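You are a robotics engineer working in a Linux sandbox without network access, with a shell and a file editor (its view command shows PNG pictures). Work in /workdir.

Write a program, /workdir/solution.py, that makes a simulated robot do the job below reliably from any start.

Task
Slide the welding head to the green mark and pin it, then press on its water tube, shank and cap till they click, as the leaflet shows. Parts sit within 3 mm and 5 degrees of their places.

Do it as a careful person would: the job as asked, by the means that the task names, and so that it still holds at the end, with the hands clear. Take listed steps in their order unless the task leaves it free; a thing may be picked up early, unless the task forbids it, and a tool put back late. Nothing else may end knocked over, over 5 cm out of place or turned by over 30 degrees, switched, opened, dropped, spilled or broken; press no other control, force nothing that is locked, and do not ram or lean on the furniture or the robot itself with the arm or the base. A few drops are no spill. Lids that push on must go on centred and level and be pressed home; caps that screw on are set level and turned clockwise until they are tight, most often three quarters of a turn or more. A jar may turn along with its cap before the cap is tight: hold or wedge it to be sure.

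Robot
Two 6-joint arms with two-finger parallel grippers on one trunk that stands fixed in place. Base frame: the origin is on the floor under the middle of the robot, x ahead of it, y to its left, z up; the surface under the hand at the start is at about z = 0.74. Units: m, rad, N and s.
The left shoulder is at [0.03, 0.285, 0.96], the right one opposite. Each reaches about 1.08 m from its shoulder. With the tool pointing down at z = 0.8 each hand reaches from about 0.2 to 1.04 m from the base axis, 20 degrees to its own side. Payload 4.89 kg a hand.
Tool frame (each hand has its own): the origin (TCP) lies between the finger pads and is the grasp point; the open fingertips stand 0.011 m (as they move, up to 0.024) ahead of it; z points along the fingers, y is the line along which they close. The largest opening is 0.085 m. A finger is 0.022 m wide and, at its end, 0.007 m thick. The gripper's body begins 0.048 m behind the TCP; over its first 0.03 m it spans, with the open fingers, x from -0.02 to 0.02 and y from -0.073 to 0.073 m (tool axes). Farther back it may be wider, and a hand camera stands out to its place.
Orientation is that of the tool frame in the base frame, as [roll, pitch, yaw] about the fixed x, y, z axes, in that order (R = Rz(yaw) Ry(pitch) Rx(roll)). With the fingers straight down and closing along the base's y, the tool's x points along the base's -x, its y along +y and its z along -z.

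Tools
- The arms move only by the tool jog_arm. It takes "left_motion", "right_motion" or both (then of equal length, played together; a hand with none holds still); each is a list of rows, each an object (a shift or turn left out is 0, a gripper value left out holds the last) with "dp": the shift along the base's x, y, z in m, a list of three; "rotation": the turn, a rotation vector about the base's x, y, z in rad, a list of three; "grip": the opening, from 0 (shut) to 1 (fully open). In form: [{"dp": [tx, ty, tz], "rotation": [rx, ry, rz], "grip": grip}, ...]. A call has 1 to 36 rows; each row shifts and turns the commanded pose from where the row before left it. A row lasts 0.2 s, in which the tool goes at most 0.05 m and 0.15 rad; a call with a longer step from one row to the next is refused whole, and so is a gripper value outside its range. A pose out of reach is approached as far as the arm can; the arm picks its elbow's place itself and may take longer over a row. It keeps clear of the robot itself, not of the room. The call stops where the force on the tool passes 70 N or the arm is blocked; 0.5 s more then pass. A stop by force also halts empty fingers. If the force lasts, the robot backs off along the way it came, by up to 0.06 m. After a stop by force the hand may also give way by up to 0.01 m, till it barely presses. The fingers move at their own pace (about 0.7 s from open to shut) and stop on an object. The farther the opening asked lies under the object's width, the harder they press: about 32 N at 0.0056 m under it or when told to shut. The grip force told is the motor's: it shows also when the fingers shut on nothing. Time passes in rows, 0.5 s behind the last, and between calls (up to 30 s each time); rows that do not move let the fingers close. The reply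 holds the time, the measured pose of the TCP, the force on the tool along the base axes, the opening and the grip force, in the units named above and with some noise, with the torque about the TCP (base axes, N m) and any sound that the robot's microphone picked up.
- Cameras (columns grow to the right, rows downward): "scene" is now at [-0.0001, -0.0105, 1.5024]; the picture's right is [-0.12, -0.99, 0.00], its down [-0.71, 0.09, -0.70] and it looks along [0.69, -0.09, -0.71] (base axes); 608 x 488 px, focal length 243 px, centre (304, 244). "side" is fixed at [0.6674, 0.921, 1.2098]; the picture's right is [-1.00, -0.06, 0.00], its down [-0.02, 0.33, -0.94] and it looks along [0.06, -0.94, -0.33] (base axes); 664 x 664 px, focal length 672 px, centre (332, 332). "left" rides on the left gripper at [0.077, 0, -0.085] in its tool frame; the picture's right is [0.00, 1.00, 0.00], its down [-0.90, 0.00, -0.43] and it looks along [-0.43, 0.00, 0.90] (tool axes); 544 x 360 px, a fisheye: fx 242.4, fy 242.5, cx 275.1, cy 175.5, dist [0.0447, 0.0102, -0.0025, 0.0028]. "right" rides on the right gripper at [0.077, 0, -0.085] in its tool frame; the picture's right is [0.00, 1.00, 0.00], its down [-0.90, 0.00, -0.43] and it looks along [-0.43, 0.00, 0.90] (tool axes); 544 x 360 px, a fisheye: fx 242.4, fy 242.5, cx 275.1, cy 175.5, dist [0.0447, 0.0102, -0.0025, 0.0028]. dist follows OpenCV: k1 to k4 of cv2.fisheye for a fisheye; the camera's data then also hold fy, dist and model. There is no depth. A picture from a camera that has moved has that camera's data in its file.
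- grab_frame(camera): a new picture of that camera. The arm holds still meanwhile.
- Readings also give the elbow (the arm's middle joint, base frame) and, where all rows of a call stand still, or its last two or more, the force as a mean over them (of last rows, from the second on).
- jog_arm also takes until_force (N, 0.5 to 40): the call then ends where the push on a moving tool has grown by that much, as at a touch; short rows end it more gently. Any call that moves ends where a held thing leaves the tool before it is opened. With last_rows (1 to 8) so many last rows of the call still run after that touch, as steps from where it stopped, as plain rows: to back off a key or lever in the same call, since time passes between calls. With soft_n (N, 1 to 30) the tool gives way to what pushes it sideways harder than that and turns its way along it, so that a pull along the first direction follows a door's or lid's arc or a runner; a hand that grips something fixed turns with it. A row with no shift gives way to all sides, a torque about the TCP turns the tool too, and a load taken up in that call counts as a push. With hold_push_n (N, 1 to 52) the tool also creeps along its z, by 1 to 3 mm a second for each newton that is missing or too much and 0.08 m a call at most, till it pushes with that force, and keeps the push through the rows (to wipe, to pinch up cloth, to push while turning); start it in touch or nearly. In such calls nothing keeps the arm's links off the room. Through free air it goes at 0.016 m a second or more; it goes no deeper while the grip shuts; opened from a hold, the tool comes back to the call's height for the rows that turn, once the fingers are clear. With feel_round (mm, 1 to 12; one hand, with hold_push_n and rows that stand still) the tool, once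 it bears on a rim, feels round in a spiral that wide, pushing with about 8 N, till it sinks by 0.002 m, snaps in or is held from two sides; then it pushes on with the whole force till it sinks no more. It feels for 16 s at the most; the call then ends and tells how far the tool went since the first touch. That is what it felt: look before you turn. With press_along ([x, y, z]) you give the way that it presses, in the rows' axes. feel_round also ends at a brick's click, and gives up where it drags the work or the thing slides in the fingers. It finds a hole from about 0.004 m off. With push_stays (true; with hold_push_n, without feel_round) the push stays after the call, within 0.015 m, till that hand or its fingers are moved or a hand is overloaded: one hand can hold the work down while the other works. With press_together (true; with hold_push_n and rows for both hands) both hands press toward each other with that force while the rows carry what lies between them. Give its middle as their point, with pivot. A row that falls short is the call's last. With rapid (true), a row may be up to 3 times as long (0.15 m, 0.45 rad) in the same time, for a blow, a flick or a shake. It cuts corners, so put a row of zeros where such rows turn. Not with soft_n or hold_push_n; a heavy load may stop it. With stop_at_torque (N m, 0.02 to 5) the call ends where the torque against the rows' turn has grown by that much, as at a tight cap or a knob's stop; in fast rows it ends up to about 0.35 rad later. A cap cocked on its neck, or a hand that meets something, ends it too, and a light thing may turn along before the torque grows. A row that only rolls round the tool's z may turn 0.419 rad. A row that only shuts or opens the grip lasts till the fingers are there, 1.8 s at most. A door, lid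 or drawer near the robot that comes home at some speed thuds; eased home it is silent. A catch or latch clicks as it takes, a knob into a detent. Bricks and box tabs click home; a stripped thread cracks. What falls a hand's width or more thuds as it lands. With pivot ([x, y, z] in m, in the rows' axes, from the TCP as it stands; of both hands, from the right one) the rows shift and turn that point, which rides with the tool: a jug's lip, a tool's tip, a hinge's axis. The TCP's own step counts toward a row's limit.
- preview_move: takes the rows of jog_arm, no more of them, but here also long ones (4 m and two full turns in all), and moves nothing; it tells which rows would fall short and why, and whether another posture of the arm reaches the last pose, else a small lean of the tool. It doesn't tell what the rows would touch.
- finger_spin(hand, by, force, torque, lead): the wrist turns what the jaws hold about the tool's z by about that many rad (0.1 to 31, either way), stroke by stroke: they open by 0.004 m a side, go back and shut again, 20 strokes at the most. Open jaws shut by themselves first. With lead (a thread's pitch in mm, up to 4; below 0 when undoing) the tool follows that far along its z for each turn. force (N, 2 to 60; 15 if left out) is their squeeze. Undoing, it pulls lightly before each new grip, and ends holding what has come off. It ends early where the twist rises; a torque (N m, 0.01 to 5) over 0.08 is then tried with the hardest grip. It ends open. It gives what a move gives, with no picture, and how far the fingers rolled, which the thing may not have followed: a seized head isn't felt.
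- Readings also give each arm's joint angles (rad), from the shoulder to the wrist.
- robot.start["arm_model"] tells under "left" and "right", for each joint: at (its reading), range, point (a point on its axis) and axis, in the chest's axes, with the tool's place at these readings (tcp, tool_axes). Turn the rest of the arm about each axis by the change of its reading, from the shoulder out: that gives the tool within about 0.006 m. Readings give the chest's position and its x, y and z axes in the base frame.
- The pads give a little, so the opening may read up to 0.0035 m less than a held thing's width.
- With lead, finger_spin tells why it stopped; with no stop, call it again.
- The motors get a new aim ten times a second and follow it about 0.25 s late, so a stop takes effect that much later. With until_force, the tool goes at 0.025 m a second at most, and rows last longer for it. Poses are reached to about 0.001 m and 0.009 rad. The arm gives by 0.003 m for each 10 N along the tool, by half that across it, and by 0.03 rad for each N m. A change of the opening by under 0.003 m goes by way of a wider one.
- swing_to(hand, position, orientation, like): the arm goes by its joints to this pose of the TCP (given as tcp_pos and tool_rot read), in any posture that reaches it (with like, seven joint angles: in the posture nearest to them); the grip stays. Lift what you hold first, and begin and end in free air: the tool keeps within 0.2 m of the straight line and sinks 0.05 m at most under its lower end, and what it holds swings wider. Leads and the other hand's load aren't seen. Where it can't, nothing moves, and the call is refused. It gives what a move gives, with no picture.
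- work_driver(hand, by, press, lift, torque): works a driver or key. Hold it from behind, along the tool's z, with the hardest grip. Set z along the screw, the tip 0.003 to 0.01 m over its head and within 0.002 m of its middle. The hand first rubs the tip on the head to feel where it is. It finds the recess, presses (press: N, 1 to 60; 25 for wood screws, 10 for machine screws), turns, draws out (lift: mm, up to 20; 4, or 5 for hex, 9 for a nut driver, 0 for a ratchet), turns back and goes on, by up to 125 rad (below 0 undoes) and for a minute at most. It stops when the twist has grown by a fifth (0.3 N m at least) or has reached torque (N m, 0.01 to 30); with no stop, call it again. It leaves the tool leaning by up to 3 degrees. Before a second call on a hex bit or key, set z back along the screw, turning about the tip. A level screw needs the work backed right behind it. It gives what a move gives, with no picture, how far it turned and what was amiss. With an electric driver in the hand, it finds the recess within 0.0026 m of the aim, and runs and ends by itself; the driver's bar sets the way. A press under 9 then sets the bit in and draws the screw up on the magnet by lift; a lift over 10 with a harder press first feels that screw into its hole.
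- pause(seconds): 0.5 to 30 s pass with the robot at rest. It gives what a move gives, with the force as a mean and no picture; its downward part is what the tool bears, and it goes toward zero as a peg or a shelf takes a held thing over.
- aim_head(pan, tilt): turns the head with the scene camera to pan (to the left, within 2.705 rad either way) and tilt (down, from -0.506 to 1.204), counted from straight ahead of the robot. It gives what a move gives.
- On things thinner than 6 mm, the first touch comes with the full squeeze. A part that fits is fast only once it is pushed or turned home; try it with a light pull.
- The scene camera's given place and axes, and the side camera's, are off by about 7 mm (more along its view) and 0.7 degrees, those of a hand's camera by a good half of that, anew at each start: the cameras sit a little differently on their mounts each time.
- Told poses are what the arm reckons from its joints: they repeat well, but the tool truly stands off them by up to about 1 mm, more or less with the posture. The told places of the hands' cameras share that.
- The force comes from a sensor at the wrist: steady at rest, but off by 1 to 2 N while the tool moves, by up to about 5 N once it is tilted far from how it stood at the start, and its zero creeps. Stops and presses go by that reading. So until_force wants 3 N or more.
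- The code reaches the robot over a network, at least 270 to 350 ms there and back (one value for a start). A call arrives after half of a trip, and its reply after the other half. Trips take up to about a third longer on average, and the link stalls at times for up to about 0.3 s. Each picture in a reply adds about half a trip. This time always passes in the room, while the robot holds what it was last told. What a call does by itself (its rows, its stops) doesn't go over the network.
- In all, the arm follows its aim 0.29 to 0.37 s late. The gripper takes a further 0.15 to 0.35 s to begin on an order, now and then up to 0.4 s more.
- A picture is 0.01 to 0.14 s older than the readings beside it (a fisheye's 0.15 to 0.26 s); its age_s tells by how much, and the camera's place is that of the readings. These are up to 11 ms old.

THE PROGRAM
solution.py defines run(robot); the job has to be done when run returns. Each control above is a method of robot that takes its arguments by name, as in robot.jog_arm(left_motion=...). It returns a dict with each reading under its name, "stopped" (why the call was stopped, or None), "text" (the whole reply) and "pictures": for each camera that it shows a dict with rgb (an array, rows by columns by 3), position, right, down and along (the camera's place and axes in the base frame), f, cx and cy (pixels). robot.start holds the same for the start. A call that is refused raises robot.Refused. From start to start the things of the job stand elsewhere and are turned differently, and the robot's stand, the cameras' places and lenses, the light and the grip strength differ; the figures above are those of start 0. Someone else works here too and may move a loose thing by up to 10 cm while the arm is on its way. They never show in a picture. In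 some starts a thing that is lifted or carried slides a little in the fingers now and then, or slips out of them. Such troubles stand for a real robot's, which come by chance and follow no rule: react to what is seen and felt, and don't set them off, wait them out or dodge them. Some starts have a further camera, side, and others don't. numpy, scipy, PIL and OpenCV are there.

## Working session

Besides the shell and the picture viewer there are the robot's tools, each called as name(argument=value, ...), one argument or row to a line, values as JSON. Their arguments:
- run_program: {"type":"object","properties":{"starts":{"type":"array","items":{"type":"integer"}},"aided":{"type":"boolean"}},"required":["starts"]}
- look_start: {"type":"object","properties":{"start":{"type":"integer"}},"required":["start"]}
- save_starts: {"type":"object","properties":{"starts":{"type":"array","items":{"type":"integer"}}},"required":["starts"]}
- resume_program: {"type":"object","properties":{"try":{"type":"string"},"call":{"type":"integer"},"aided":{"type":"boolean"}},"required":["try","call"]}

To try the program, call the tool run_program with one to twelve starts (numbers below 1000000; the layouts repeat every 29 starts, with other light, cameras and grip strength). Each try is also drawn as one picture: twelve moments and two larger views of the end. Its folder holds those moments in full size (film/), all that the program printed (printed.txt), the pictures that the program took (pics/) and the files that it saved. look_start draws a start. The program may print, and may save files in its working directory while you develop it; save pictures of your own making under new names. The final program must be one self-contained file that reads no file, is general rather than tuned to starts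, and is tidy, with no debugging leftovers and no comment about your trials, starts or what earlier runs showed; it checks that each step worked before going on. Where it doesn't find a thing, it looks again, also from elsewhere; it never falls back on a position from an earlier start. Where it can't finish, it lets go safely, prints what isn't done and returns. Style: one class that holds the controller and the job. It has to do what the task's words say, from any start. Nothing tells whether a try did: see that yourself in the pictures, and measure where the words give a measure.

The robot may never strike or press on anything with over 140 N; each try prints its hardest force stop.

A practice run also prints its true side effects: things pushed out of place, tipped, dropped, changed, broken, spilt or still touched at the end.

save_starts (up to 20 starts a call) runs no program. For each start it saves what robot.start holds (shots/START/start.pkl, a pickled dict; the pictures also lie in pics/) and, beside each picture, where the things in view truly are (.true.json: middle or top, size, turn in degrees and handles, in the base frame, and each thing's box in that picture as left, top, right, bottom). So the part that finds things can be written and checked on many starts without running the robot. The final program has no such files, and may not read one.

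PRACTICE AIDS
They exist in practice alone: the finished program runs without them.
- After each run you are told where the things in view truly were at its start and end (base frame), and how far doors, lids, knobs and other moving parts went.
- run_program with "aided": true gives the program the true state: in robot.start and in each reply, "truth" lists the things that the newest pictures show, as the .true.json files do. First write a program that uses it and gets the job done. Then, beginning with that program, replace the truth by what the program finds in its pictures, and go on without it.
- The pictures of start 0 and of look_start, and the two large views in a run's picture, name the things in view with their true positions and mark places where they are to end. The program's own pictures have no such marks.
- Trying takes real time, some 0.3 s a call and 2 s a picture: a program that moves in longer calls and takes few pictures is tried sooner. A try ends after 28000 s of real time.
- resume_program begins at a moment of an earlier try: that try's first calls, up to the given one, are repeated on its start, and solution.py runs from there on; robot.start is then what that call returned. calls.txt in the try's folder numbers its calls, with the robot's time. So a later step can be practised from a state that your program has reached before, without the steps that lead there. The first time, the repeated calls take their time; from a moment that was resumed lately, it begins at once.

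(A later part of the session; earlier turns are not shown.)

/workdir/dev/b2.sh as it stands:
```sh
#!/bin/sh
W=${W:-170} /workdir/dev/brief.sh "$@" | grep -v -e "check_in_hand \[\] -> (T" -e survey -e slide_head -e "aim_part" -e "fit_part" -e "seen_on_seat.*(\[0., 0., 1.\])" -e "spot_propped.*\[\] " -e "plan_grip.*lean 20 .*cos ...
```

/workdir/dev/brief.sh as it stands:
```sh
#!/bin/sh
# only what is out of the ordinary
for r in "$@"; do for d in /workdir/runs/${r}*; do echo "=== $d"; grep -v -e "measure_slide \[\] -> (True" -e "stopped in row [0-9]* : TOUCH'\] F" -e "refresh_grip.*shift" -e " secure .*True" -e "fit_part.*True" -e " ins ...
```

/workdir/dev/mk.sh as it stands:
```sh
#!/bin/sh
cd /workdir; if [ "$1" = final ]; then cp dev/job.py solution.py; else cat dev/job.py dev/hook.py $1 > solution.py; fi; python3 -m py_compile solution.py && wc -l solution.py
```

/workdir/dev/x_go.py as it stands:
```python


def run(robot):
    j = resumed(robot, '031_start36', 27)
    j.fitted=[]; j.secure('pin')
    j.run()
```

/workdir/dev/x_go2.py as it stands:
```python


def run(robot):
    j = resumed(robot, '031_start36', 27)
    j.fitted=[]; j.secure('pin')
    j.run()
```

View /workdir/v/a.png

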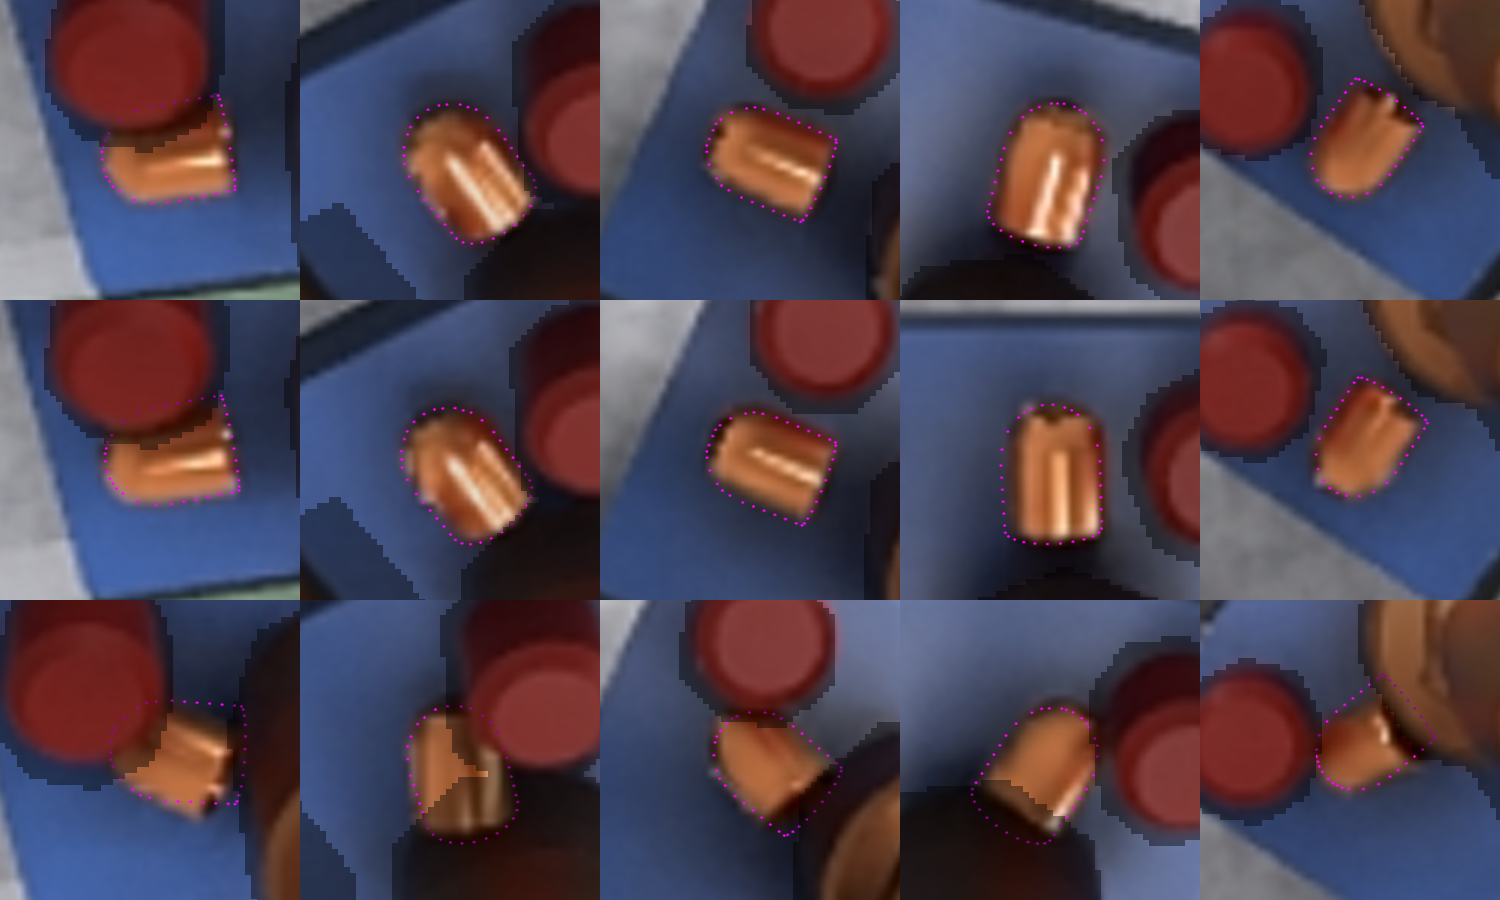

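```bash
cd /workdir/dev; ./mk.sh; cp job.py job_v8.py; df -h /workdir | tail -1; du -sh /workdir/runs
```

```text
1928 solution.py
/dev/vda        252G  4.7G   77G   6% /
3.1G	/workdir/runs
```

run_program(
  starts=[100,101,102,103,104,105,106,107,108,109,110,111],
)

```text
start 100: the program ran to its end; ended at 314 s after 144 calls; force stops 0; side effects: none; picture: runs/034_start100/film.png
truly, at the start (base frame, m): locking pin middle [0.551, -0.006, 0.765], turned 73.0 degrees; brass water tube middle [0.838, -0.211, 0.78], turned -69.0 degrees; copper shank middle [0.582, -0.274, 0.788], turned -21.0 degrees; copper tip cap middle [0.723, -0.21, 0.75], turned 44.0 degrees; welding head middle [0.765, 0.175, 0.792], slid to 0.0 (shut 0.0, open 0.05)
truly, at the end (base frame, m): locking pin middle [0.743, 0.005, 0.777], turned 79.0 degrees; brass water tube middle [0.765, 0.051, 0.834], turned -88.0 degrees; copper shank middle [0.765, 0.051, 0.85], turned -35.0 degrees; copper tip cap middle [0.765, 0.051, 0.899], turned 28.0 degrees
truly, parts that move: welding head slides from 0 (shut) to 50 (open) mm: 0 at the start, -1.2 to 50.6 on the way, 49.2 at the end
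Done: the head is pinned at the mark, and tube, shank and cap have clicked home.

start 101: the program ran to its end; ended at 984 s after 437 calls; force stops 0; side effects: none; picture: runs/034_start101/film.png
truly, at the start (base frame, m): locking pin middle [0.762, -0.194, 0.765], turned 8.0 degrees; brass water tube middle [0.588, -0.183, 0.78], turned -99.0 degrees; copper shank middle [0.886, -0.111, 0.788], turned -38.0 degrees; copper tip cap middle [0.79, -0.058, 0.75], turned 151.0 degrees; welding head middle [0.665, 0.175, 0.792], slid to 0.0 (shut 0.0, open 0.05); grey parts holder middle [0.588, -0.183, 0.752], turned -99.0 degrees
truly, at the end (base frame, m): locking pin middle [0.643, 0.005, 0.776], turned 35.0 degrees; brass water tube middle [0.665, 0.05, 0.834], turned 14.0 degrees; copper shank middle [0.665, 0.05, 0.85], turned -59.0 degrees; copper tip cap middle [0.665, 0.05, 0.899], turned 89.0 degrees; grey parts holder middle [0.588, -0.183, 0.752], turned -99.0 degrees
truly, parts that move: welding head slides from 0 (shut) to 50 (open) mm: 0 at the start, -0.7 to 51.4 on the way, 49.6 at the end
Done: the head is pinned at the mark, and tube, shank and cap have clicked home.

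start 102: the program ran to its end; ended at 503 s after 239 calls; force stops 0; side effects: none; picture: runs/034_start102/film.png
truly, at the start (base frame, m): locking pin middle [0.822, -0.179, 0.773], turned -105.0 degrees; brass water tube middle [0.736, -0.301, 0.78], turned -90.0 degrees; copper shank middle [0.909, -0.165, 0.788], turned 48.0 degrees; copper tip cap middle [0.573, -0.199, 0.75], turned -101.0 degrees; welding head middle [0.765, 0.074, 0.792], slid to 0.0 (shut 0.0, open 0.05)
truly, at the end (base frame, m): locking pin middle [0.743, -0.095, 0.776], turned -78.0 degrees; brass water tube middle [0.765, -0.05, 0.834], turned -105.0 degrees; copper shank middle [0.765, -0.05, 0.85], turned 180.0 degrees; copper tip cap middle [0.765, -0.05, 0.899], turned -124.0 degrees; grey parts holder middle [0.736, -0.301, 0.752], turned -90.0 degrees
truly, parts that move: welding head slides from 0 (shut) to 50 (open) mm: 0 at the start, -0.3 to 50.4 on the way, 50.1 at the end
Done: the head is pinned at the mark, and tube, shank and cap have clicked home.

start 103: the program ran to its end; ended at 460 s after 201 calls; force stops 0; side effects: none; picture: runs/034_start103/film.png
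truly, at the start (base frame, m): locking pin middle [0.725, -0.276, 0.765], turned -69.0 degrees; brass water tube middle [0.613, -0.241, 0.78], turned -69.0 degrees; copper shank middle [0.828, -0.059, 0.796], turned 82.0 degrees; copper tip cap middle [0.818, -0.384, 0.75], turned 73.0 degrees; welding head middle [0.765, 0.125, 0.792], slid to 0.0 (shut 0.0, open 0.05); grey parts holder middle [0.613, -0.241, 0.752], turned -69.0 degrees
truly, at the end (base frame, m): locking pin middle [0.743, -0.045, 0.777], turned -101.0 degrees; brass water tube middle [0.765, 0.001, 0.834], turned -92.0 degrees; copper shank middle [0.765, 0.001, 0.85], turned 30.0 degrees; copper tip cap middle [0.765, 0.001, 0.899], turned 61.0 degrees; grey parts holder middle [0.613, -0.241, 0.752], turned -69.0 degrees
truly, parts that move: welding head slides from 0 (shut) to 50 (open) mm: 0 at the start, 0 to 51 on the way, 49.2 at the end
Done: the head is pinned at the mark, and tube, shank and cap have clicked home.

start 104: the program ran to its end; ended at 308 s after 144 calls; force stops 0; side effects: none; picture: runs/034_start104/film.png
truly, at the start (base frame, m): locking pin middle [0.378, -0.028, 0.765], turned -173.0 degrees; brass water tube middle [0.641, -0.226, 0.78], turned -90.0 degrees; copper shank middle [0.429, -0.016, 0.788], turned -139.0 degrees; copper tip cap middle [0.71, -0.095, 0.75], turned 144.0 degrees; grey parts holder middle [0.641, -0.226, 0.752], turned -90.0 degrees; welding head middle [0.565, 0.175, 0.792], slid to 0.0 (shut 0.0, open 0.05); leaflet middle [0.801, 0.209, 0.873], turned -104.0 degrees
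truly, at the end (base frame, m): locking pin middle [0.543, 0.005, 0.777], turned -170.0 degrees; brass water tube middle [0.565, 0.051, 0.834], turned -109.0 degrees; copper shank middle [0.565, 0.051, 0.85], turned 174.0 degrees; copper tip cap middle [0.565, 0.051, 0.899], turned 119.0 degrees; grey parts holder middle [0.641, -0.226, 0.752], turned -90.0 degrees
truly, parts that move: welding head slides from 0 (shut) to 50 (open) mm: 0 at the start, -0.4 to 50.1 on the way, 49.2 at the end
Done: the head is pinned at the mark, and tube, shank and cap have clicked home.

start 105: the program ran to its end; ended at 302 s after 143 calls; force stops 0; side effects: none; picture: runs/034_start105/film.png
truly, at the start (base frame, m): locking pin middle [0.63, -0.119, 0.765], turned -36.0 degrees; brass water tube middle [0.785, -0.223, 0.78], turned -66.0 degrees; copper shank middle [0.965, -0.118, 0.788], turned -52.0 degrees; copper tip cap middle [0.896, -0.236, 0.75], turned 180.0 degrees; welding head middle [0.815, 0.175, 0.792], slid to 0.0 (shut 0.0, open 0.05)
truly, at the end (base frame, m): locking pin middle [0.793, 0.005, 0.776], turned -20.0 degrees; brass water tube middle [0.815, 0.05, 0.834], turned -78.0 degrees; copper shank middle [0.815, 0.05, 0.85], turned -64.0 degrees; copper tip cap middle [0.815, 0.05, 0.899], turned 178.0 degrees
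truly, parts that move: welding head slides from 0 (shut) to 50 (open) mm: 0 at the start, -0.4 to 50.3 on the way, 49.8 at the end
Done: the head is pinned at the mark, and tube, shank and cap have clicked home.

start 106: the program ran to its end; ended at 315 s after 148 calls; force stops 0; side effects: none; picture: runs/034_start106/film.png
truly, at the start (base frame, m): locking pin middle [0.692, -0.306, 0.765], turned -36.0 degrees; brass water tube middle [0.825, -0.221, 0.78], turned -96.0 degrees; copper shank middle [0.642, -0.083, 0.788], turned -23.0 degrees; copper tip cap middle [0.933, -0.197, 0.75], turned 95.0 degrees
truly, at the end (base frame, m): locking pin middle [0.843, -0.045, 0.776], turned -1.0 degrees; brass water tube middle [0.865, 0.0, 0.834], turned -108.0 degrees; copper shank middle [0.865, 0.0, 0.85], turned -55.0 degrees; copper tip cap middle [0.865, 0.0, 0.899], turned 81.0 degrees; welding head middle [0.865, 0.075, 0.792], slid to 0.0494 (shut 0.0, open 0.05); leaflet middle [1.136, 0.337, 0.873], turned -101.0 degrees
truly, parts that move: welding head slides from 0 (shut) to 50 (open) mm: 0 at the start, -1.1 to 49.8 on the way, 49.4 at the end
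Done: the head is pinned at the mark, and tube, shank and cap have clicked home.

start 107: the program ran to its end; ended at 312 s after 148 calls; force stops 0; side effects: none; picture: runs/034_start107/film.png
truly, at the start (base frame, m): locking pin middle [0.679, -0.094, 0.765], turned -83.0 degrees; brass water tube middle [0.419, -0.083, 0.78], turned -71.0 degrees; copper shank middle [0.656, -0.162, 0.788], turned -28.0 degrees; copper tip cap middle [0.791, -0.085, 0.75], turned 171.0 degrees; welding head middle [0.565, 0.175, 0.792], slid to 0.0 (shut 0.0, open 0.05); leaflet middle [0.775, 0.304, 0.873], turned -78.0 degrees
truly, at the end (base frame, m): locking pin middle [0.543, 0.005, 0.776], turned -57.0 degrees; brass water tube middle [0.565, 0.05, 0.834], turned -117.0 degrees; copper shank middle [0.565, 0.05, 0.85], turned -52.0 degrees; copper tip cap middle [0.565, 0.05, 0.899], turned 147.0 degrees; grey parts holder middle [0.419, -0.083, 0.752], turned -71.0 degrees
truly, parts that move: welding head slides from 0 (shut) to 50 (open) mm: 0 at the start, -0.3 to 50.7 on the way, 50 at the end
Done: the head is pinned at the mark, and tube, shank and cap have clicked home.

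start 108: the program ran to its end; ended at 314 s after 146 calls; force stops 0; side effects: none; picture: runs/034_start108/film.png
truly, at the start (base frame, m): locking pin middle [0.838, -0.071, 0.773], turned -121.0 degrees; brass water tube middle [0.678, -0.147, 0.78], turned -66.0 degrees; copper shank middle [0.966, -0.159, 0.788], turned 62.0 degrees; copper tip cap middle [0.898, -0.186, 0.75], turned -166.0 degrees; welding head middle [0.815, 0.175, 0.792], slid to 0.0 (shut 0.0, open 0.05); grey parts holder middle [0.678, -0.147, 0.752], turned -66.0 degrees
truly, at the end (base frame, m): locking pin middle [0.793, 0.005, 0.776], turned -101.0 degrees; brass water tube middle [0.815, 0.05, 0.834], turned -70.0 degrees; copper shank middle [0.815, 0.05, 0.85], turned 46.0 degrees; copper tip cap middle [0.815, 0.05, 0.899], turned 179.0 degrees; grey parts holder middle [0.678, -0.146, 0.752], turned -66.0 degrees
truly, parts that move: welding head slides from 0 (shut) to 50 (open) mm: 0 at the start, -0.4 to 51 on the way, 49.9 at the end
Done: the head is pinned at the mark, and tube, shank and cap have clicked home.

start 109: the program ran to its end; ended at 299 s after 146 calls; force stops 0; side effects: none; picture: runs/034_start109/film.png
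truly, at the start (base frame, m): locking pin middle [0.798, -0.241, 0.765], turned -26.0 degrees; brass water tube middle [0.641, -0.128, 0.78], turned -73.0 degrees; copper shank middle [0.824, -0.312, 0.788], turned -100.0 degrees; copper tip cap middle [0.733, -0.203, 0.75], turned -141.0 degrees; welding head middle [0.765, 0.175, 0.792], slid to 0.0 (shut 0.0, open 0.05)
truly, at the end (base frame, m): locking pin middle [0.743, 0.005, 0.776], turned 5.0 degrees; brass water tube middle [0.765, 0.05, 0.834], turned -107.0 degrees; copper shank middle [0.765, 0.05, 0.85], turned -116.0 degrees; copper tip cap middle [0.765, 0.05, 0.899], turned -159.0 degrees; grey parts holder middle [0.641, -0.128, 0.752], turned -73.0 degrees
truly, parts that move: welding head slides from 0 (shut) to 50 (open) mm: 0 at the start, -0.5 to 51.2 on the way, 50.4 at the end
Done: the head is pinned at the mark, and tube, shank and cap have clicked home.

start 110: the program ran to its end; ended at 418 s after 199 calls; force stops 0; side effects: none; picture: runs/034_start110/film.png
truly, at the start (base frame, m): locking pin middle [0.895, -0.139, 0.765], turned 50.0 degrees; brass water tube middle [0.642, -0.203, 0.78], turned -62.0 degrees; copper shank middle [0.701, -0.322, 0.753], turned 118.0 degrees; copper tip cap middle [0.583, -0.1, 0.75], turned 1.0 degrees; grey parts holder middle [0.642, -0.203, 0.752], turned -62.0 degrees; welding head middle [0.765, 0.174, 0.792], slid to 0.0 (shut 0.0, open 0.05)
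truly, at the end (base frame, m): locking pin middle [0.743, 0.005, 0.777], turned 78.0 degrees; brass water tube middle [0.765, 0.051, 0.834], turned -80.0 degrees; copper shank middle [0.765, 0.051, 0.85], turned -1.0 degrees; copper tip cap middle [0.765, 0.051, 0.899], turned -31.0 degrees; grey parts holder middle [0.642, -0.204, 0.752], turned -62.0 degrees
truly, parts that move: welding head slides from 0 (shut) to 50 (open) mm: 0 at the start, 0 to 50.9 on the way, 49.1 at the end
Done: the head is pinned at the mark, and tube, shank and cap have clicked home.

start 111: the program ran to its end; ended at 310 s after 148 calls; force stops 0; side effects: none; picture: runs/034_start111/film.png
truly, at the start (base frame, m): locking pin middle [0.648, -0.181, 0.771], turned 77.0 degrees; brass water tube middle [0.628, -0.145, 0.78], turned -65.0 degrees; copper shank middle [0.896, -0.245, 0.788], turned 124.0 degrees; copper tip cap middle [0.783, -0.172, 0.75], turned 15.0 degrees; welding head middle [0.765, 0.175, 0.792], slid to 0.0 (shut 0.0, open 0.05); grey parts holder middle [0.628, -0.145, 0.752], turned -65.0 degrees
truly, at the end (base frame, m): locking pin middle [0.743, 0.005, 0.776], turned 50.0 degrees; brass water tube middle [0.765, 0.05, 0.834], turned -96.0 degrees; copper shank middle [0.765, 0.05, 0.85], turned 112.0 degrees; copper tip cap middle [0.765, 0.05, 0.899], turned -2.0 degrees; grey parts holder middle [0.628, -0.146, 0.752], turned -65.0 degrees
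truly, parts that move: welding head slides from 0 (shut) to 50 (open) mm: 0 at the start, 0 to 51.9 on the way, 49.6 at the end
Done: the head is pinned at the mark, and tube, shank and cap have clicked home.
```

```bash
cd /workdir/dev; W=190 ./b2.sh 034_start101 | head -90
```

```text
=== /workdir/runs/034_start101
 133.2 c64 push_home [] -> (True, 'foot-seat [ 0.3 -0. 0.2]') #20
 170.7 c84 . {} ['heard: thud', 'the held thing left the tool'] F [0.7, -0.1, 1.1] w 0.0 foot-seat [ -0.3 -37. 87.2]
 170.7 c84 travel [] -> FAILED [0.6627 0.0508 0.9041 0.0025 0.3594] at [0.6631 0.0139 0.9503 0.003 0.349 ] #26
 193.5 c96 inspect ['tube'] -> (False, 'shank [ 0.887 -0.109 0.789] t0 | cap [ 0.791 -0.057 0.75 ] t0 holder [ 0.5882 -0.1797 0.7403 1.4342]') #31
 226.9 c109 plan_grip ['tube'] -> fit head 40 lean -20 h 38 open 26 w 6 cost 1.3 #37
 254.2 c118 . {} ['the held thing left the tool'] F [-0.8, -0.7, -0.2] w 0.0 foot-seat [ 140.5 -307.7 92.4]
 254.2 c118 travel [] -> FAILED [ 0.6429 -0.0439 0.9036 0.0025 1.2222] at [ 0.8413 -0.2274 0.9157 0.6938 -0.353 ] #39
 300.4 c139 plan_grip ['tube'] -> fit head 46 lean -21 h 38 open 26 w 6 cost 1.3 #49
 319.6 c144 follow_part ['tube'] -> LOST #51
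 323.0 c145 pick ['tube'] -> (False, 0.0259, 0.2, None) #51
 373.3 c166 plan_grip ['tube'] -> LIFT head 46 lean 0 h 34 open 26 w 6 cost 3.3 #61
 412.3 c180 set_down [] -> None #63
 434.5 c192 plan_grip ['tube'] -> fit head 10 lean -40 h 38 open 26 w 6 cost 0.6 #68
 456.2 c200 pick ['tube'] -> (False, 0.0, 31.8, None) #70
 457.2 c201 . {} ['the held thing left the tool'] F [-0.7, -1.5, 0.6] w 0.0 
 480.5 c213 plan_grip ['tube'] -> fit head 9 lean -30 h 46 open 26 w 6 cost 0.9 #75
 505.8 c221 . {} ['heard: thud', 'the held thing left the tool'] F [0.8, 1.2, 1.2] w 0.0 foot-seat [ 6.6 -121.9 56.4]
 505.8 c221 travel [] -> FAILED [ 0.6433 -0.0439 0.9126 0.0025 1.0489] at [ 0.6594 -0.0713 0.9142 0.0187 0.876 ] #77
 557.1 c244 plan_grip ['tube'] -> fit head 3 lean -41 h 46 open 26 w 6 cost 0.6 #87
 582.8 c253 . {} ['the held thing left the tool'] F [-0.9, -0.9, 0.2] w 0.0 foot-seat [ -7.2 -203.6 91.3]
 582.8 c253 travel [] -> FAILED [ 0.6438 -0.0439 0.9148 0.0025 0.868 ] at [ 0.7154 -0.1493 0.9137 0.0536 -0.707 ] #89
 633.0 c276 plan_grip ['tube'] -> fit head 7 lean -41 h 46 open 26 w 6 cost 0.5 #99
 683.4 c297 tap_round [] -> -1 #102
 683.4 c297 push_home [] -> (True, 'foot-seat [ 0.6 -0.4 0.8]') #102
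 743.5 c325 push_home [] -> (True, 'foot-seat [ 0.7 -0.6 -0.2]') #108
 782.6 c345 . {} ['the held thing left the tool'] F [0.5, -0.3, 1.2] w 0.0 foot-seat [ 125. -107.8 26.3]
 782.6 c345 travel [] -> FAILED [ 0.6633 -0.0441 0.9482 0.0029 0.346 ] at [ 0.7883 -0.0582 0.9445 0.4618 0.349 ] #113
 813.6 c359 . {} ['heard: thud', 'the held thing left the tool'] F [1.0, 0.1, 0.5] w 0.0 foot-seat [ 21.9 -99.9 29.5]
 813.6 c359 travel [] -> FAILED [ 0.6629 -0.0441 0.9478 0.0029 0.347 ] at [ 0.6845 -0.0491 0.9473 0.0491 0.348 ] #117
 859.6 c382 plan_grip ['cap'] -> LIFT head 103 lean 0 h 10.0 open 40 w 20 cost 7.4 #127
 900.0 c396 set_down [] -> None #129
 923.4 c409 plan_grip ['cap'] -> fit head -74 lean -31 h 4.5 open 36 w 16 cost 1.3 #134
 970.6 c430 push_home [] -> (True, 'foot-seat [-2.5 -0.7 0.8]') #137
```

```bash
cd /workdir/dev; for s in 102 103 110; do W=170 ./b2.sh 034_start$s | head -40; done
```

```text
=== /workdir/runs/034_start102
 113.6 c50 push_home [] -> (True, 'foot-seat [0.5 0.4 0.4]') #15
 167.0 c79 push_home [] -> (True, 'foot-seat [ 0.2 -0.4 -0.1]') #21
 206.1 c99 . {} ['heard: thud', 'the held thing left the tool'] F [-0.1, -0.1, -1.2] w 0.0 foot-seat [ 0.3 -54.2 116. ]
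 206.1 c99 travel [] -> FAILED [ 0.7619 -0.0499 0.9725 0.0005 0.3453] at [ 0.762 -0.1044 1.0025 -0.0004 0.347 ] #27
 251.2 c122 plan_grip ['shank'] -> LIFT head 16 lean 0 h 60 open 45 w 24 cost 3.4 #37
 290.2 c137 set_down [] -> None #39
 313.1 c150 plan_grip ['shank'] -> fit head 39 lean -43 h 38 open 44 w 24 cost 0.0 #44
 337.9 c159 . {} ['the held thing left the tool'] F [-0.5, -0.5, 1.3] w 0.0 foot-seat [-283.6 -27.1 133.8]
 337.9 c159 travel [] -> FAILED [ 0.7518 -0.1443 0.9465 0.0005 0.8714] at [ 0.5277 -0.0392 0.9454 0.6753 -0.754 ] #46
 387.0 c183 plan_grip ['shank'] -> fit head 25 lean -43 h 38 open 44 w 24 cost 0.2 #56
 435.4 c203 push_home [] -> (True, 'foot-seat [ 0.2 -0. -0.6]') #59
 489.6 c232 push_home [] -> (True, 'foot-seat [ 0.7 -0.5 -0.4]') #65
=== /workdir/runs/034_start103
 98.6 c39 . {} ['heard: thud', 'the held thing left the tool'] F [0.0, 0.9, 1.0] w 0.0 foot-seat [ -2.4 -76.1 107.7]
 98.6 c39 travel [] -> FAILED [ 0.7403 -0.0984 0.9214 0.7828 0.3528] at [ 0.7382 -0.1238 0.9216 0.7011 0.344 ] #14
 152.5 c63 plan_grip ['pin'] -> fit head 89 lean -31 h 39 open 43 w 23 cost 1.5 #24
 184.9 c73 measure_slide [] -> (False, [3], ([ 0.7651, -0.0002, 0.7398, -0.0026]), (-0.0007)) #27
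 218.6 c82 . {'hold_push_n': 8, 'feel_round': 4} ['went: [0.0014, 0.0018, -0.0023]'] F [-12.5, 2.3, 9.8] w 0.0223 foot-seat [ 0.6 2.1
 222.6 c84 push_home [] -> (True, 'foot-seat [ 0.9 2.5 -1.6]') #27
 280.6 c114 push_home [] -> (True, 'foot-seat [-0.6 -0.4 0.2]') #33
 343.0 c144 push_home [] -> (True, 'foot-seat [ 0.2 0.4 -0.7]') #39
 379.9 c162 . {} ['the held thing left the tool'] F [0.4, 1.1, 0.4] w 0.0 foot-seat [ 52.8 -384.1 12.2]
 379.9 c162 travel [] -> FAILED [ 0.7622 -0.0942 0.9473 -0.0025 0.3509] at [ 0.8152 -0.3835 0.9295 0.0425 0.351 ] #44
 403.0 c174 plan_grip ['cap'] -> fit head 4 lean -36 h 4.5 open 36 w 16 cost 0.0 #49
 446.0 c194 push_home [] -> (True, 'foot-seat [ 0.2 -0.6 0.7]') #52
=== /workdir/runs/034_start110
 114.4 c49 push_home [] -> (True, 'foot-seat [0.7 0.7 0.1]') #14
 170.3 c78 push_home [] -> (True, 'foot-seat [ 0.6 -0.5 0. ]') #20
 202.2 c95 plan_grip ['shank'] -> LIFT head -62 lean 0 h 45 open 44 w 24 cost 3.6 #26
 237.5 c109 set_down [] -> None #28
 262.9 c123 plan_grip ['shank'] -> fit head 17 lean -43 h 38 open 44 w 24 cost 0.0 #33
 310.2 c143 settle_in_socket [] -> None #36
 333.7 c158 reseat_tube [] -> True #36
 348.8 c163 push_home [] -> (True, 'foot-seat [-0.1 -0.9 -0. ]') #36
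 404.0 c192 push_home [] -> (True, 'foot-seat [-0. -0.6 -0.1]') #42
```

run_program(
  starts=[112,113,114,115,116,117,118,119,120,121,122,123],
)

```text
start 112: the program ran to its end; ended at 302 s after 145 calls; force stops 0; side effects: none; picture: runs/035_start112/film.png
truly, at the start (base frame, m): locking pin middle [0.747, -0.051, 0.765], turned -152.0 degrees; brass water tube middle [0.79, -0.185, 0.78], turned -94.0 degrees; copper shank middle [0.94, -0.17, 0.788], turned 105.0 degrees; copper tip cap middle [0.804, -0.297, 0.75], turned -29.0 degrees; welding head middle [0.865, 0.175, 0.792], slid to 0.0 (shut 0.0, open 0.05)
truly, at the end (base frame, m): locking pin middle [0.843, 0.005, 0.776], turned -144.0 degrees; brass water tube middle [0.865, 0.05, 0.834], turned -110.0 degrees; copper shank middle [0.865, 0.05, 0.85], turned 89.0 degrees; copper tip cap middle [0.865, 0.05, 0.899], turned -49.0 degrees; welding head middle [0.865, 0.124, 0.792], slid to 0.0505 (shut 0.0, open 0.05); leaflet middle [1.095, 0.248, 0.873], turned -79.0 degrees
truly, parts that move: welding head slides from 0 (shut) to 50 (open) mm: 0 at the start, 0 to 51 on the way, 50.5 at the end
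Done: the head is pinned at the mark, and tube, shank and cap have clicked home.

start 113: the program ran to its end; ended at 298 s after 146 calls; force stops 0; side effects: none; picture: runs/035_start113/film.png
truly, at the start (base frame, m): locking pin middle [0.526, -0.296, 0.765], turned 55.0 degrees; brass water tube middle [0.571, -0.182, 0.78], turned -75.0 degrees; copper shank middle [0.849, -0.088, 0.788], turned 85.0 degrees; copper tip cap middle [0.838, -0.255, 0.75], turned -166.0 degrees; welding head middle [0.665, 0.175, 0.792], slid to 0.0 (shut 0.0, open 0.05); grey parts holder middle [0.571, -0.182, 0.752], turned -75.0 degrees
truly, at the end (base frame, m): locking pin middle [0.643, 0.005, 0.776], turned 84.0 degrees; brass water tube middle [0.665, 0.05, 0.834], turned -101.0 degrees; copper shank middle [0.665, 0.05, 0.85], turned 61.0 degrees; copper tip cap middle [0.665, 0.05, 0.899], turned -178.0 degrees; grey parts holder middle [0.571, -0.182, 0.752], turned -75.0 degrees
truly, parts that move: welding head slides from 0 (shut) to 50 (open) mm: 0 at the start, -0.5 to 51.1 on the way, 50.5 at the end
Done: the head is pinned at the mark, and tube, shank and cap have clicked home.

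start 114: the program ran to its end; ended at 466 s after 204 calls; force stops 0; side effects: none; picture: runs/035_start114/film.png
truly, at the start (base frame, m): locking pin middle [0.653, -0.162, 0.765], turned -102.0 degrees; brass water tube middle [0.809, -0.172, 0.78], turned -87.0 degrees; copper shank middle [0.707, -0.094, 0.788], turned -148.0 degrees; copper tip cap middle [0.871, -0.138, 0.75], turned -46.0 degrees; welding head middle [0.865, 0.175, 0.792], slid to 0.0 (shut 0.0, open 0.05)
truly, at the end (base frame, m): locking pin middle [0.843, 0.005, 0.776], turned -89.0 degrees; brass water tube middle [0.865, 0.05, 0.834], turned -104.0 degrees; copper shank middle [0.865, 0.05, 0.85], turned -179.0 degrees; copper tip cap middle [0.865, 0.05, 0.899], turned -64.0 degrees; welding head middle [0.865, 0.125, 0.792], slid to 0.0499 (shut 0.0, open 0.05); leaflet middle [1.15, 0.329, 0.873], turned -69.0 degrees
truly, parts that move: welding head slides from 0 (shut) to 50 (open) mm: 0 at the start, -0.8 to 50.8 on the way, 49.9 at the end
Done: the head is pinned at the mark, and tube, shank and cap have clicked home.

start 115: the program ran to its end; ended at 312 s after 145 calls; force stops 0; side effects: none; picture: runs/035_start115/film.png
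truly, at the start (base frame, m): locking pin middle [0.593, -0.257, 0.765], turned -105.0 degrees; brass water tube middle [0.479, -0.218, 0.78], turned -120.0 degrees; copper shank middle [0.826, -0.047, 0.788], turned -44.0 degrees; copper tip cap middle [0.723, -0.104, 0.75], turned -148.0 degrees; welding head middle [0.565, 0.175, 0.792], slid to 0.0 (shut 0.0, open 0.05); grey parts holder middle [0.479, -0.218, 0.752], turned -120.0 degrees; leaflet middle [0.832, 0.287, 0.873], turned -83.0 degrees
truly, at the end (base frame, m): locking pin middle [0.543, 0.005, 0.777], turned -77.0 degrees; brass water tube middle [0.565, 0.051, 0.834], turned -146.0 degrees; copper shank middle [0.565, 0.051, 0.85], turned -69.0 degrees; copper tip cap middle [0.565, 0.051, 0.899], turned -174.0 degrees; grey parts holder middle [0.479, -0.218, 0.752], turned -120.0 degrees
truly, parts that move: welding head slides from 0 (shut) to 50 (open) mm: 0 at the start, -1.1 to 50.4 on the way, 49.2 at the end
Done: the head is pinned at the mark, and tube, shank and cap have clicked home.

start 116: the program ran to its end; ended at 313 s after 144 calls; force stops 0; side effects: none; picture: runs/035_start116/film.png
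truly, at the start (base frame, m): locking pin middle [0.898, -0.103, 0.765], turned 140.0 degrees; brass water tube middle [0.675, -0.201, 0.78], turned -112.0 degrees; copper shank middle [0.579, -0.15, 0.788], turned -9.0 degrees; copper tip cap middle [0.824, -0.199, 0.75], turned 11.0 degrees; welding head middle [0.765, 0.174, 0.792], slid to 0.0 (shut 0.0, open 0.05)
truly, at the end (base frame, m): locking pin middle [0.743, 0.005, 0.776], turned 165.0 degrees; brass water tube middle [0.765, 0.05, 0.834], turned -134.0 degrees; copper shank middle [0.765, 0.05, 0.85], turned -35.0 degrees; copper tip cap middle [0.765, 0.05, 0.899], turned -4.0 degrees; grey parts holder middle [0.675, -0.201, 0.752], turned -112.0 degrees
truly, parts that move: welding head slides from 0 (shut) to 50 (open) mm: 0 at the start, -1.2 to 50.6 on the way, 50.3 at the end
Done: the head is pinned at the mark, and tube, shank and cap have clicked home.

start 117: the program ran to its end; ended at 310 s after 144 calls; force stops 0; side effects: none; picture: runs/035_start117/film.png
truly, at the start (base frame, m): locking pin middle [0.974, -0.218, 0.765], turned 29.0 degrees; brass water tube middle [0.778, -0.335, 0.78], turned -96.0 degrees; copper shank middle [0.631, -0.157, 0.788], turned -35.0 degrees; copper tip cap middle [0.657, -0.235, 0.75], turned 51.0 degrees; welding head middle [0.815, 0.075, 0.792], slid to 0.0 (shut 0.0, open 0.05); grey parts holder middle [0.778, -0.335, 0.752], turned -96.0 degrees
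truly, at the end (base frame, m): locking pin middle [0.793, -0.095, 0.776], turned 62.0 degrees; brass water tube middle [0.815, -0.05, 0.834], turned -103.0 degrees; copper shank middle [0.815, -0.05, 0.85], turned -60.0 degrees; copper tip cap middle [0.815, -0.05, 0.899], turned 33.0 degrees
truly, parts that move: welding head slides from 0 (shut) to 50 (open) mm: 0 at the start, -0.9 to 50.6 on the way, 49.9 at the end
Done: the head is pinned at the mark, and tube, shank and cap have clicked home.

start 118: the program ran to its end; ended at 315 s after 146 calls; force stops 0; side effects: none; picture: runs/035_start118/film.png
truly, at the start (base frame, m): locking pin middle [0.719, -0.305, 0.765], turned 108.0 degrees; brass water tube middle [0.643, -0.195, 0.78], turned -85.0 degrees; copper shank middle [0.948, -0.049, 0.788], turned -30.0 degrees; copper tip cap middle [0.863, -0.206, 0.75], turned -58.0 degrees; welding head middle [0.765, 0.174, 0.792], slid to 0.0 (shut 0.0, open 0.05); grey parts holder middle [0.643, -0.195, 0.752], turned -85.0 degrees
truly, at the end (base frame, m): locking pin middle [0.743, 0.005, 0.776], turned 144.0 degrees; brass water tube middle [0.765, 0.05, 0.834], turned -106.0 degrees; copper shank middle [0.765, 0.05, 0.85], turned -53.0 degrees; copper tip cap middle [0.765, 0.05, 0.899], turned -73.0 degrees; grey parts holder middle [0.643, -0.195, 0.752], turned -85.0 degrees
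truly, parts that move: welding head slides from 0 (shut) to 50 (open) mm: 0 at the start, -0.8 to 50.4 on the way, 49.9 at the end
Done: the head is pinned at the mark, and tube, shank and cap have clicked home.

start 119: the program ran to its end; ended at 304 s after 144 calls; force stops 0; side effects: none; picture: runs/035_start119/film.png
truly, at the start (base frame, m): locking pin middle [0.672, -0.26, 0.765], turned -164.0 degrees; brass water tube middle [0.769, -0.282, 0.78], turned -84.0 degrees; copper shank middle [0.88, -0.173, 0.788], turned -70.0 degrees; copper tip cap middle [0.859, -0.232, 0.75], turned -32.0 degrees; welding head middle [0.765, 0.075, 0.792], slid to 0.0 (shut 0.0, open 0.05); grey parts holder middle [0.769, -0.282, 0.752], turned -84.0 degrees
truly, at the end (base frame, m): locking pin middle [0.743, -0.095, 0.776], turned -134.0 degrees; brass water tube middle [0.765, -0.05, 0.834], turned -98.0 degrees; copper shank middle [0.765, -0.05, 0.85], turned -88.0 degrees; copper tip cap middle [0.765, -0.05, 0.899], turned -45.0 degrees; grey parts holder middle [0.769, -0.282, 0.752], turned -84.0 degrees
truly, parts that move: welding head slides from 0 (shut) to 50 (open) mm: 0 at the start, 0 to 50.8 on the way, 49.9 at the end
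Done: the head is pinned at the mark, and tube, shank and cap have clicked home.

start 120: the program ran to its end; ended at 311 s after 145 calls; force stops 0; side effects: none; picture: runs/035_start120/film.png
truly, at the start (base frame, m): locking pin middle [0.898, 0.031, 0.765], turned -67.0 degrees; brass water tube middle [0.815, -0.203, 0.78], turned -125.0 degrees; copper shank middle [0.612, -0.194, 0.788], turned -146.0 degrees; copper tip cap middle [0.597, -0.043, 0.75], turned -57.0 degrees; welding head middle [0.765, 0.174, 0.792], slid to 0.0 (shut 0.0, open 0.05)
truly, at the end (base frame, m): locking pin middle [0.743, 0.005, 0.776], turned -110.0 degrees; brass water tube middle [0.765, 0.05, 0.834], turned -138.0 degrees; copper shank middle [0.765, 0.05, 0.85], turned -169.0 degrees; copper tip cap middle [0.765, 0.05, 0.899], turned -91.0 degrees
truly, parts that move: welding head slides from 0 (shut) to 50 (open) mm: 0 at the start, -0.4 to 50.9 on the way, 50 at the end
Done: the head is pinned at the mark, and tube, shank and cap have clicked home.

start 121: the program ran to its end; ended at 310 s after 143 calls; force stops 0; side effects: none; picture: runs/035_start121/film.png
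truly, at the start (base frame, m): locking pin middle [0.746, -0.186, 0.765], turned -178.0 degrees; brass water tube middle [0.595, -0.176, 0.78], turned -108.0 degrees; copper shank middle [0.909, -0.189, 0.788], turned 33.0 degrees; copper tip cap middle [0.724, -0.242, 0.75], turned 9.0 degrees; welding head middle [0.765, 0.074, 0.792], slid to 0.0 (shut 0.0, open 0.05); grey parts holder middle [0.595, -0.176, 0.752], turned -108.0 degrees
truly, at the end (base frame, m): locking pin middle [0.743, -0.095, 0.776], turned 179.0 degrees; brass water tube middle [0.765, -0.05, 0.834], turned -138.0 degrees; copper shank middle [0.765, -0.05, 0.85], turned 19.0 degrees; copper tip cap middle [0.765, -0.05, 0.899], turned -5.0 degrees; grey parts holder middle [0.595, -0.176, 0.752], turned -108.0 degrees
truly, parts that move: welding head slides from 0 (shut) to 50 (open) mm: 0 at the start, -0.5 to 50.3 on the way, 50.1 at the end
Done: the head is pinned at the mark, and tube, shank and cap have clicked home.

start 122: the program ran to its end; ended at 315 s after 143 calls; force stops 0; side effects: none; picture: runs/035_start122/film.png
truly, at the start (base frame, m): locking pin middle [0.559, -0.164, 0.765], turned -2.0 degrees; brass water tube middle [0.69, -0.206, 0.78], turned -86.0 degrees; copper shank middle [0.82, -0.14, 0.788], turned 18.0 degrees; copper tip cap middle [0.682, -0.32, 0.75], turned -82.0 degrees; welding head middle [0.665, 0.175, 0.792], slid to 0.0 (shut 0.0, open 0.05)
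truly, at the end (base frame, m): locking pin middle [0.643, 0.005, 0.776], turned 15.0 degrees; brass water tube middle [0.665, 0.05, 0.834], turned -104.0 degrees; copper shank middle [0.665, 0.05, 0.85], turned -1.0 degrees; copper tip cap middle [0.665, 0.05, 0.899], turned -91.0 degrees; grey parts holder middle [0.69, -0.206, 0.752], turned -86.0 degrees
truly, parts that move: welding head slides from 0 (shut) to 50 (open) mm: 0 at the start, -0.4 to 50.2 on the way, 50 at the end
Done: the head is pinned at the mark, and tube, shank and cap have clicked home.

start 123: the program ran to its end; ended at 341 s after 152 calls; force stops 0; side effects: none; picture: runs/035_start123/film.png
truly, at the start (base frame, m): locking pin middle [0.854, -0.163, 0.765], turned 111.0 degrees; brass water tube middle [0.722, -0.174, 0.78], turned -58.0 degrees; copper shank middle [0.948, -0.067, 0.788], turned -127.0 degrees; copper tip cap middle [0.94, -0.217, 0.75], turned -68.0 degrees; welding head middle [0.815, 0.175, 0.792], slid to 0.0 (shut 0.0, open 0.05); grey parts holder middle [0.722, -0.174, 0.752], turned -58.0 degrees
truly, at the end (base frame, m): locking pin middle [0.793, 0.005, 0.776], turned 142.0 degrees; brass water tube middle [0.815, 0.05, 0.834], turned -77.0 degrees; copper shank middle [0.815, 0.05, 0.85], turned -149.0 degrees; copper tip cap middle [0.815, 0.05, 0.899], turned -82.0 degrees; grey parts holder middle [0.722, -0.174, 0.752], turned -58.0 degrees
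truly, parts that move: welding head slides from 0 (shut) to 50 (open) mm: 0 at the start, -1.6 to 50.7 on the way, 50.4 at the end
Done: the head is pinned at the mark, and tube, shank and cap have clicked home.
```

```bash
cd /workdir/dev; for s in 114 123; do W=170 ./b2.sh 035_start$s | head -30; done; cd ../runs; echo; for d in 034* 035*; do echo -n "$d: "; grep -o "heard: [a-z, ]*" $d/log.txt | sed 's/heard: //' | grep -v '^thud$' | tr '\n' '|'; echo; done
```

```text
=== /workdir/runs/035_start114
 65.1 c27 . {} ['left hand out of reach, approached as far as the arm can: row 3 (row 3: joint 3 at its end (1 is at the shoulder)'] F [-1.0, -0.2, 0.4] w 0.0853 
 95.4 c39 . {} ['the held thing left the tool'] F [0.2, -0.2, -0.1] w 0.0 foot-seat [-18.2 -60.5 106.8]
 95.4 c39 travel [] -> FAILED [ 0.8403 -0.0471 0.9204 0.7885 0.3468] at [ 0.8219 -0.0572 0.9198 0.7484 0.344 ] #14
 149.5 c61 plan_grip ['pin'] -> LIFT head 25 lean 0 h 25.5 open 63 w 51 cost 8.4 #24
 200.1 c75 set_down [] -> None #26
 223.5 c88 plan_grip ['pin'] -> fit head 107 lean -39 h 39 open 43 w 23 cost 1.3 #31
 254.1 c98 measure_slide [] -> (False, [3], ([0.8641, 0.0505, 0.7397, 0.0031]), (-0.0004)) #34
 273.5 c108 . {'hold_push_n': 8, 'feel_round': 4} ['went: [0.0003, 0.0, -0.007]', 'it sank and bears again, or is 
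 277.5 c110 push_home [] -> (True, 'foot-seat [-0.7 0.8 0.5]') #34
 335.2 c139 push_home [] -> (True, 'foot-seat [ 0.3 -0.4 0.6]') #40
 396.6 c168 push_home [] -> (True, 'foot-seat [ 1.2 -0.7 -0.2]') #46
 450.6 c197 push_home [] -> (True, 'foot-seat [ 0.8 -0.2 -0.2]') #52
=== /workdir/runs/035_start123
 125.8 c50 . {'hold_push_n': 8, 'feel_round': 4} ['went: [0.0012, -0.0009, -0.0002]', 'it sank and bears again, or
 129.8 c52 push_home [] -> (True, 'foot-seat [ 0.6 -0.1 0.5]') #15
 157.2 c63 press_top ['pin'] -> 0.001541450282411816 #16
 208.9 c88 tap_round [] -> -1 #21
 208.9 c88 push_home [] -> (True, 'foot-seat [ 1.1 -0.4 -1. ]') #21
 269.4 c116 push_home [] -> (True, 'foot-seat [ 1.4 -0.3 -0.3]') #27
 325.8 c145 push_home [] -> (True, 'foot-seat [ 1.2 -0. 0.3]') #33

034_start100: snap|snap|snap|
034_start101: snap|snap|snap|
034_start102: snap|snap|snap|
034_start103: snap|snap|snap|
034_start104: snap|snap|snap|
034_start105: snap|snap|snap|
034_start106: snap|snap|snap|
034_start107: snap|snap|snap|
034_start108: snap|snap|snap|
034_start109: snap|snap|snap|
034_start110: snap|pop|snap|snap|snap|
034_start111: snap|snap|snap|
035_start112: snap|snap|snap|
035_start113: snap|snap|snap|
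035_start114: snap|snap|snap|
035_start115: snap|snap|snap|
035_start116: snap|snap|snap|
035_start117: snap|snap|snap|
035_start118: snap|snap|snap|
035_start119: snap|snap|snap|
035_start120: snap|snap|snap|
035_start121: snap|snap|snap|
035_start122: snap|snap|snap|
035_start123: snap|snap|snap|
```

View /workdir/runs/035_start114/film.png

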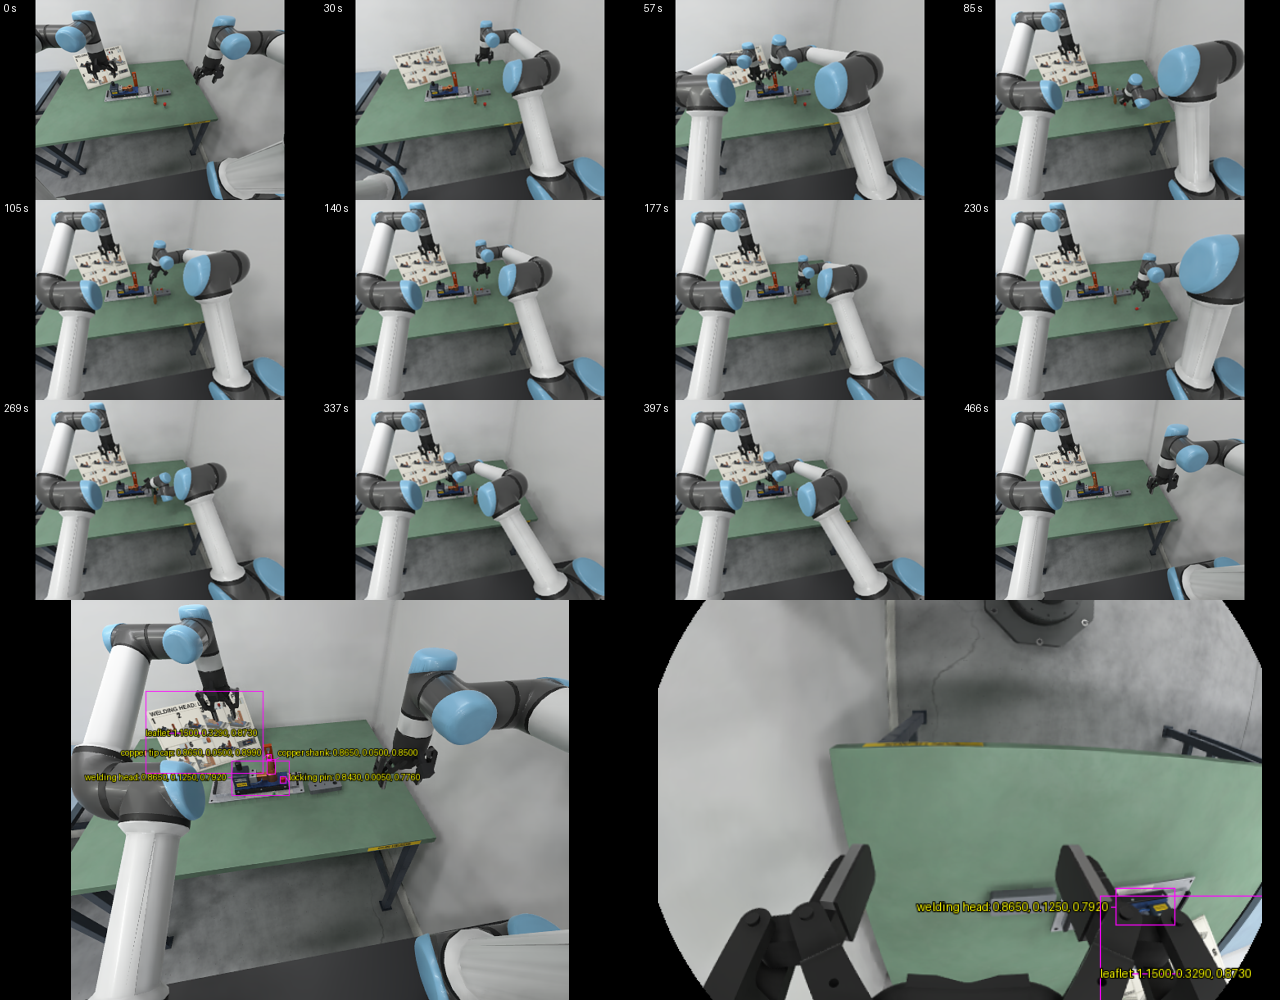

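```bash
cd /workdir/dev; cat go.sh; grep -n "" ../runs/033_start42/calls.txt | sed -n '443,449p' | cut -c1-120; awk '$1>877 && $1<960' ../runs/033_start44/log.txt | cut -c1-150 | head; ./go.sh 033_start42 140 "j.fitted.remove('cap'); j.secure('cap'); j.run()" /dev/null; tail -12 ../solution.py
```

```text
#!/bin/sh
# go.sh run snap [python statements] : build a solution that resumes the job from a snapshot
cd /workdir; printf "\n\ndef run(robot):\n    j = resumed(robot, '$1', $2)\n    $3\n    j.run()\n" > dev/x_go.py; cat $4 dev/x_go.py > dev/x_go2.py; dev/mk.sh dev/x_go2.py
443:443 974.0 s jog_arm
444:444 976.9 s jog_arm
445:445 977.2 s grab_frame
446:446 980.4 s jog_arm
447:447 988.0 s jog_arm
448:448 989.8 s jog_arm
449:449 992.4 s jog_arm
 877.8 c394   pick ['cap'] -> (False, 0.0576, 0.0, None) (pic 121, cpu 0.2)
 877.8 c394  fit_part ['cap'] -> no (pic 121, cpu 6.7)
 902.0 c407    spot_propped ['cap'] -> [(np.float64(0.61), 6), (np.float64(0.58), 14), (np.float64(0.67), 6)] (pic 126, cpu 2.9)
 902.0 c407   inspect ['cap'] -> (False, ' holder [ 0.7336 -0.2989  0.74    1.5783]') (pic 126, cpu 5.8)
1934 solution.py


def tell(j, *names):
    r = j.robot.grab_frame(camera='right')
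    for t in r.get('truth', []):
        if t['name'] in [NAMES[n] for n in names]: print('     truth', t['name'], t['centre'], t.get('tilt'), t.get('foot_top_z'))


def run(robot):
    j = resumed(robot, '033_start42', 140)
    j.fitted.remove('cap'); j.secure('cap'); j.run()
    j.run()
```

```bash
cd /workdir/dev; ./go.sh 033_start42 140 "j.fitted.remove('cap'); j.secure('cap')" /dev/null
```

```text
1934 solution.py
```

resume_program(
  try="runs/033_start42",
  call=445,
  aided=true,
)

```text
start 42: the program ran to its end; ended at 1023 s after 20 calls; force stops 0; side effects: none; picture: runs/036_start42/film.png
truly, at the start (base frame, m): locking pin middle [0.551, -0.006, 0.765], turned 73.0 degrees; brass water tube middle [0.838, -0.211, 0.78], turned -69.0 degrees; copper shank middle [0.582, -0.274, 0.788], turned -21.0 degrees; copper tip cap middle [0.723, -0.21, 0.75], turned 44.0 degrees; welding head middle [0.765, 0.175, 0.792], slid to 0.0 (shut 0.0, open 0.05)
truly, at the end (base frame, m): locking pin middle [0.743, 0.005, 0.777], turned 163.0 degrees; brass water tube middle [0.765, 0.051, 0.834], turned -85.0 degrees; copper shank middle [0.765, 0.051, 0.85], turned 180.0 degrees; copper tip cap middle [0.765, 0.051, 0.899], turned 104.0 degrees
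truly, parts that move: welding head slides from 0 (shut) to 50 (open) mm: 0 at the start, 0 to 50.7 on the way, 49.2 at the end
Done: the head is pinned at the mark, and tube, shank and cap have clicked home.
```

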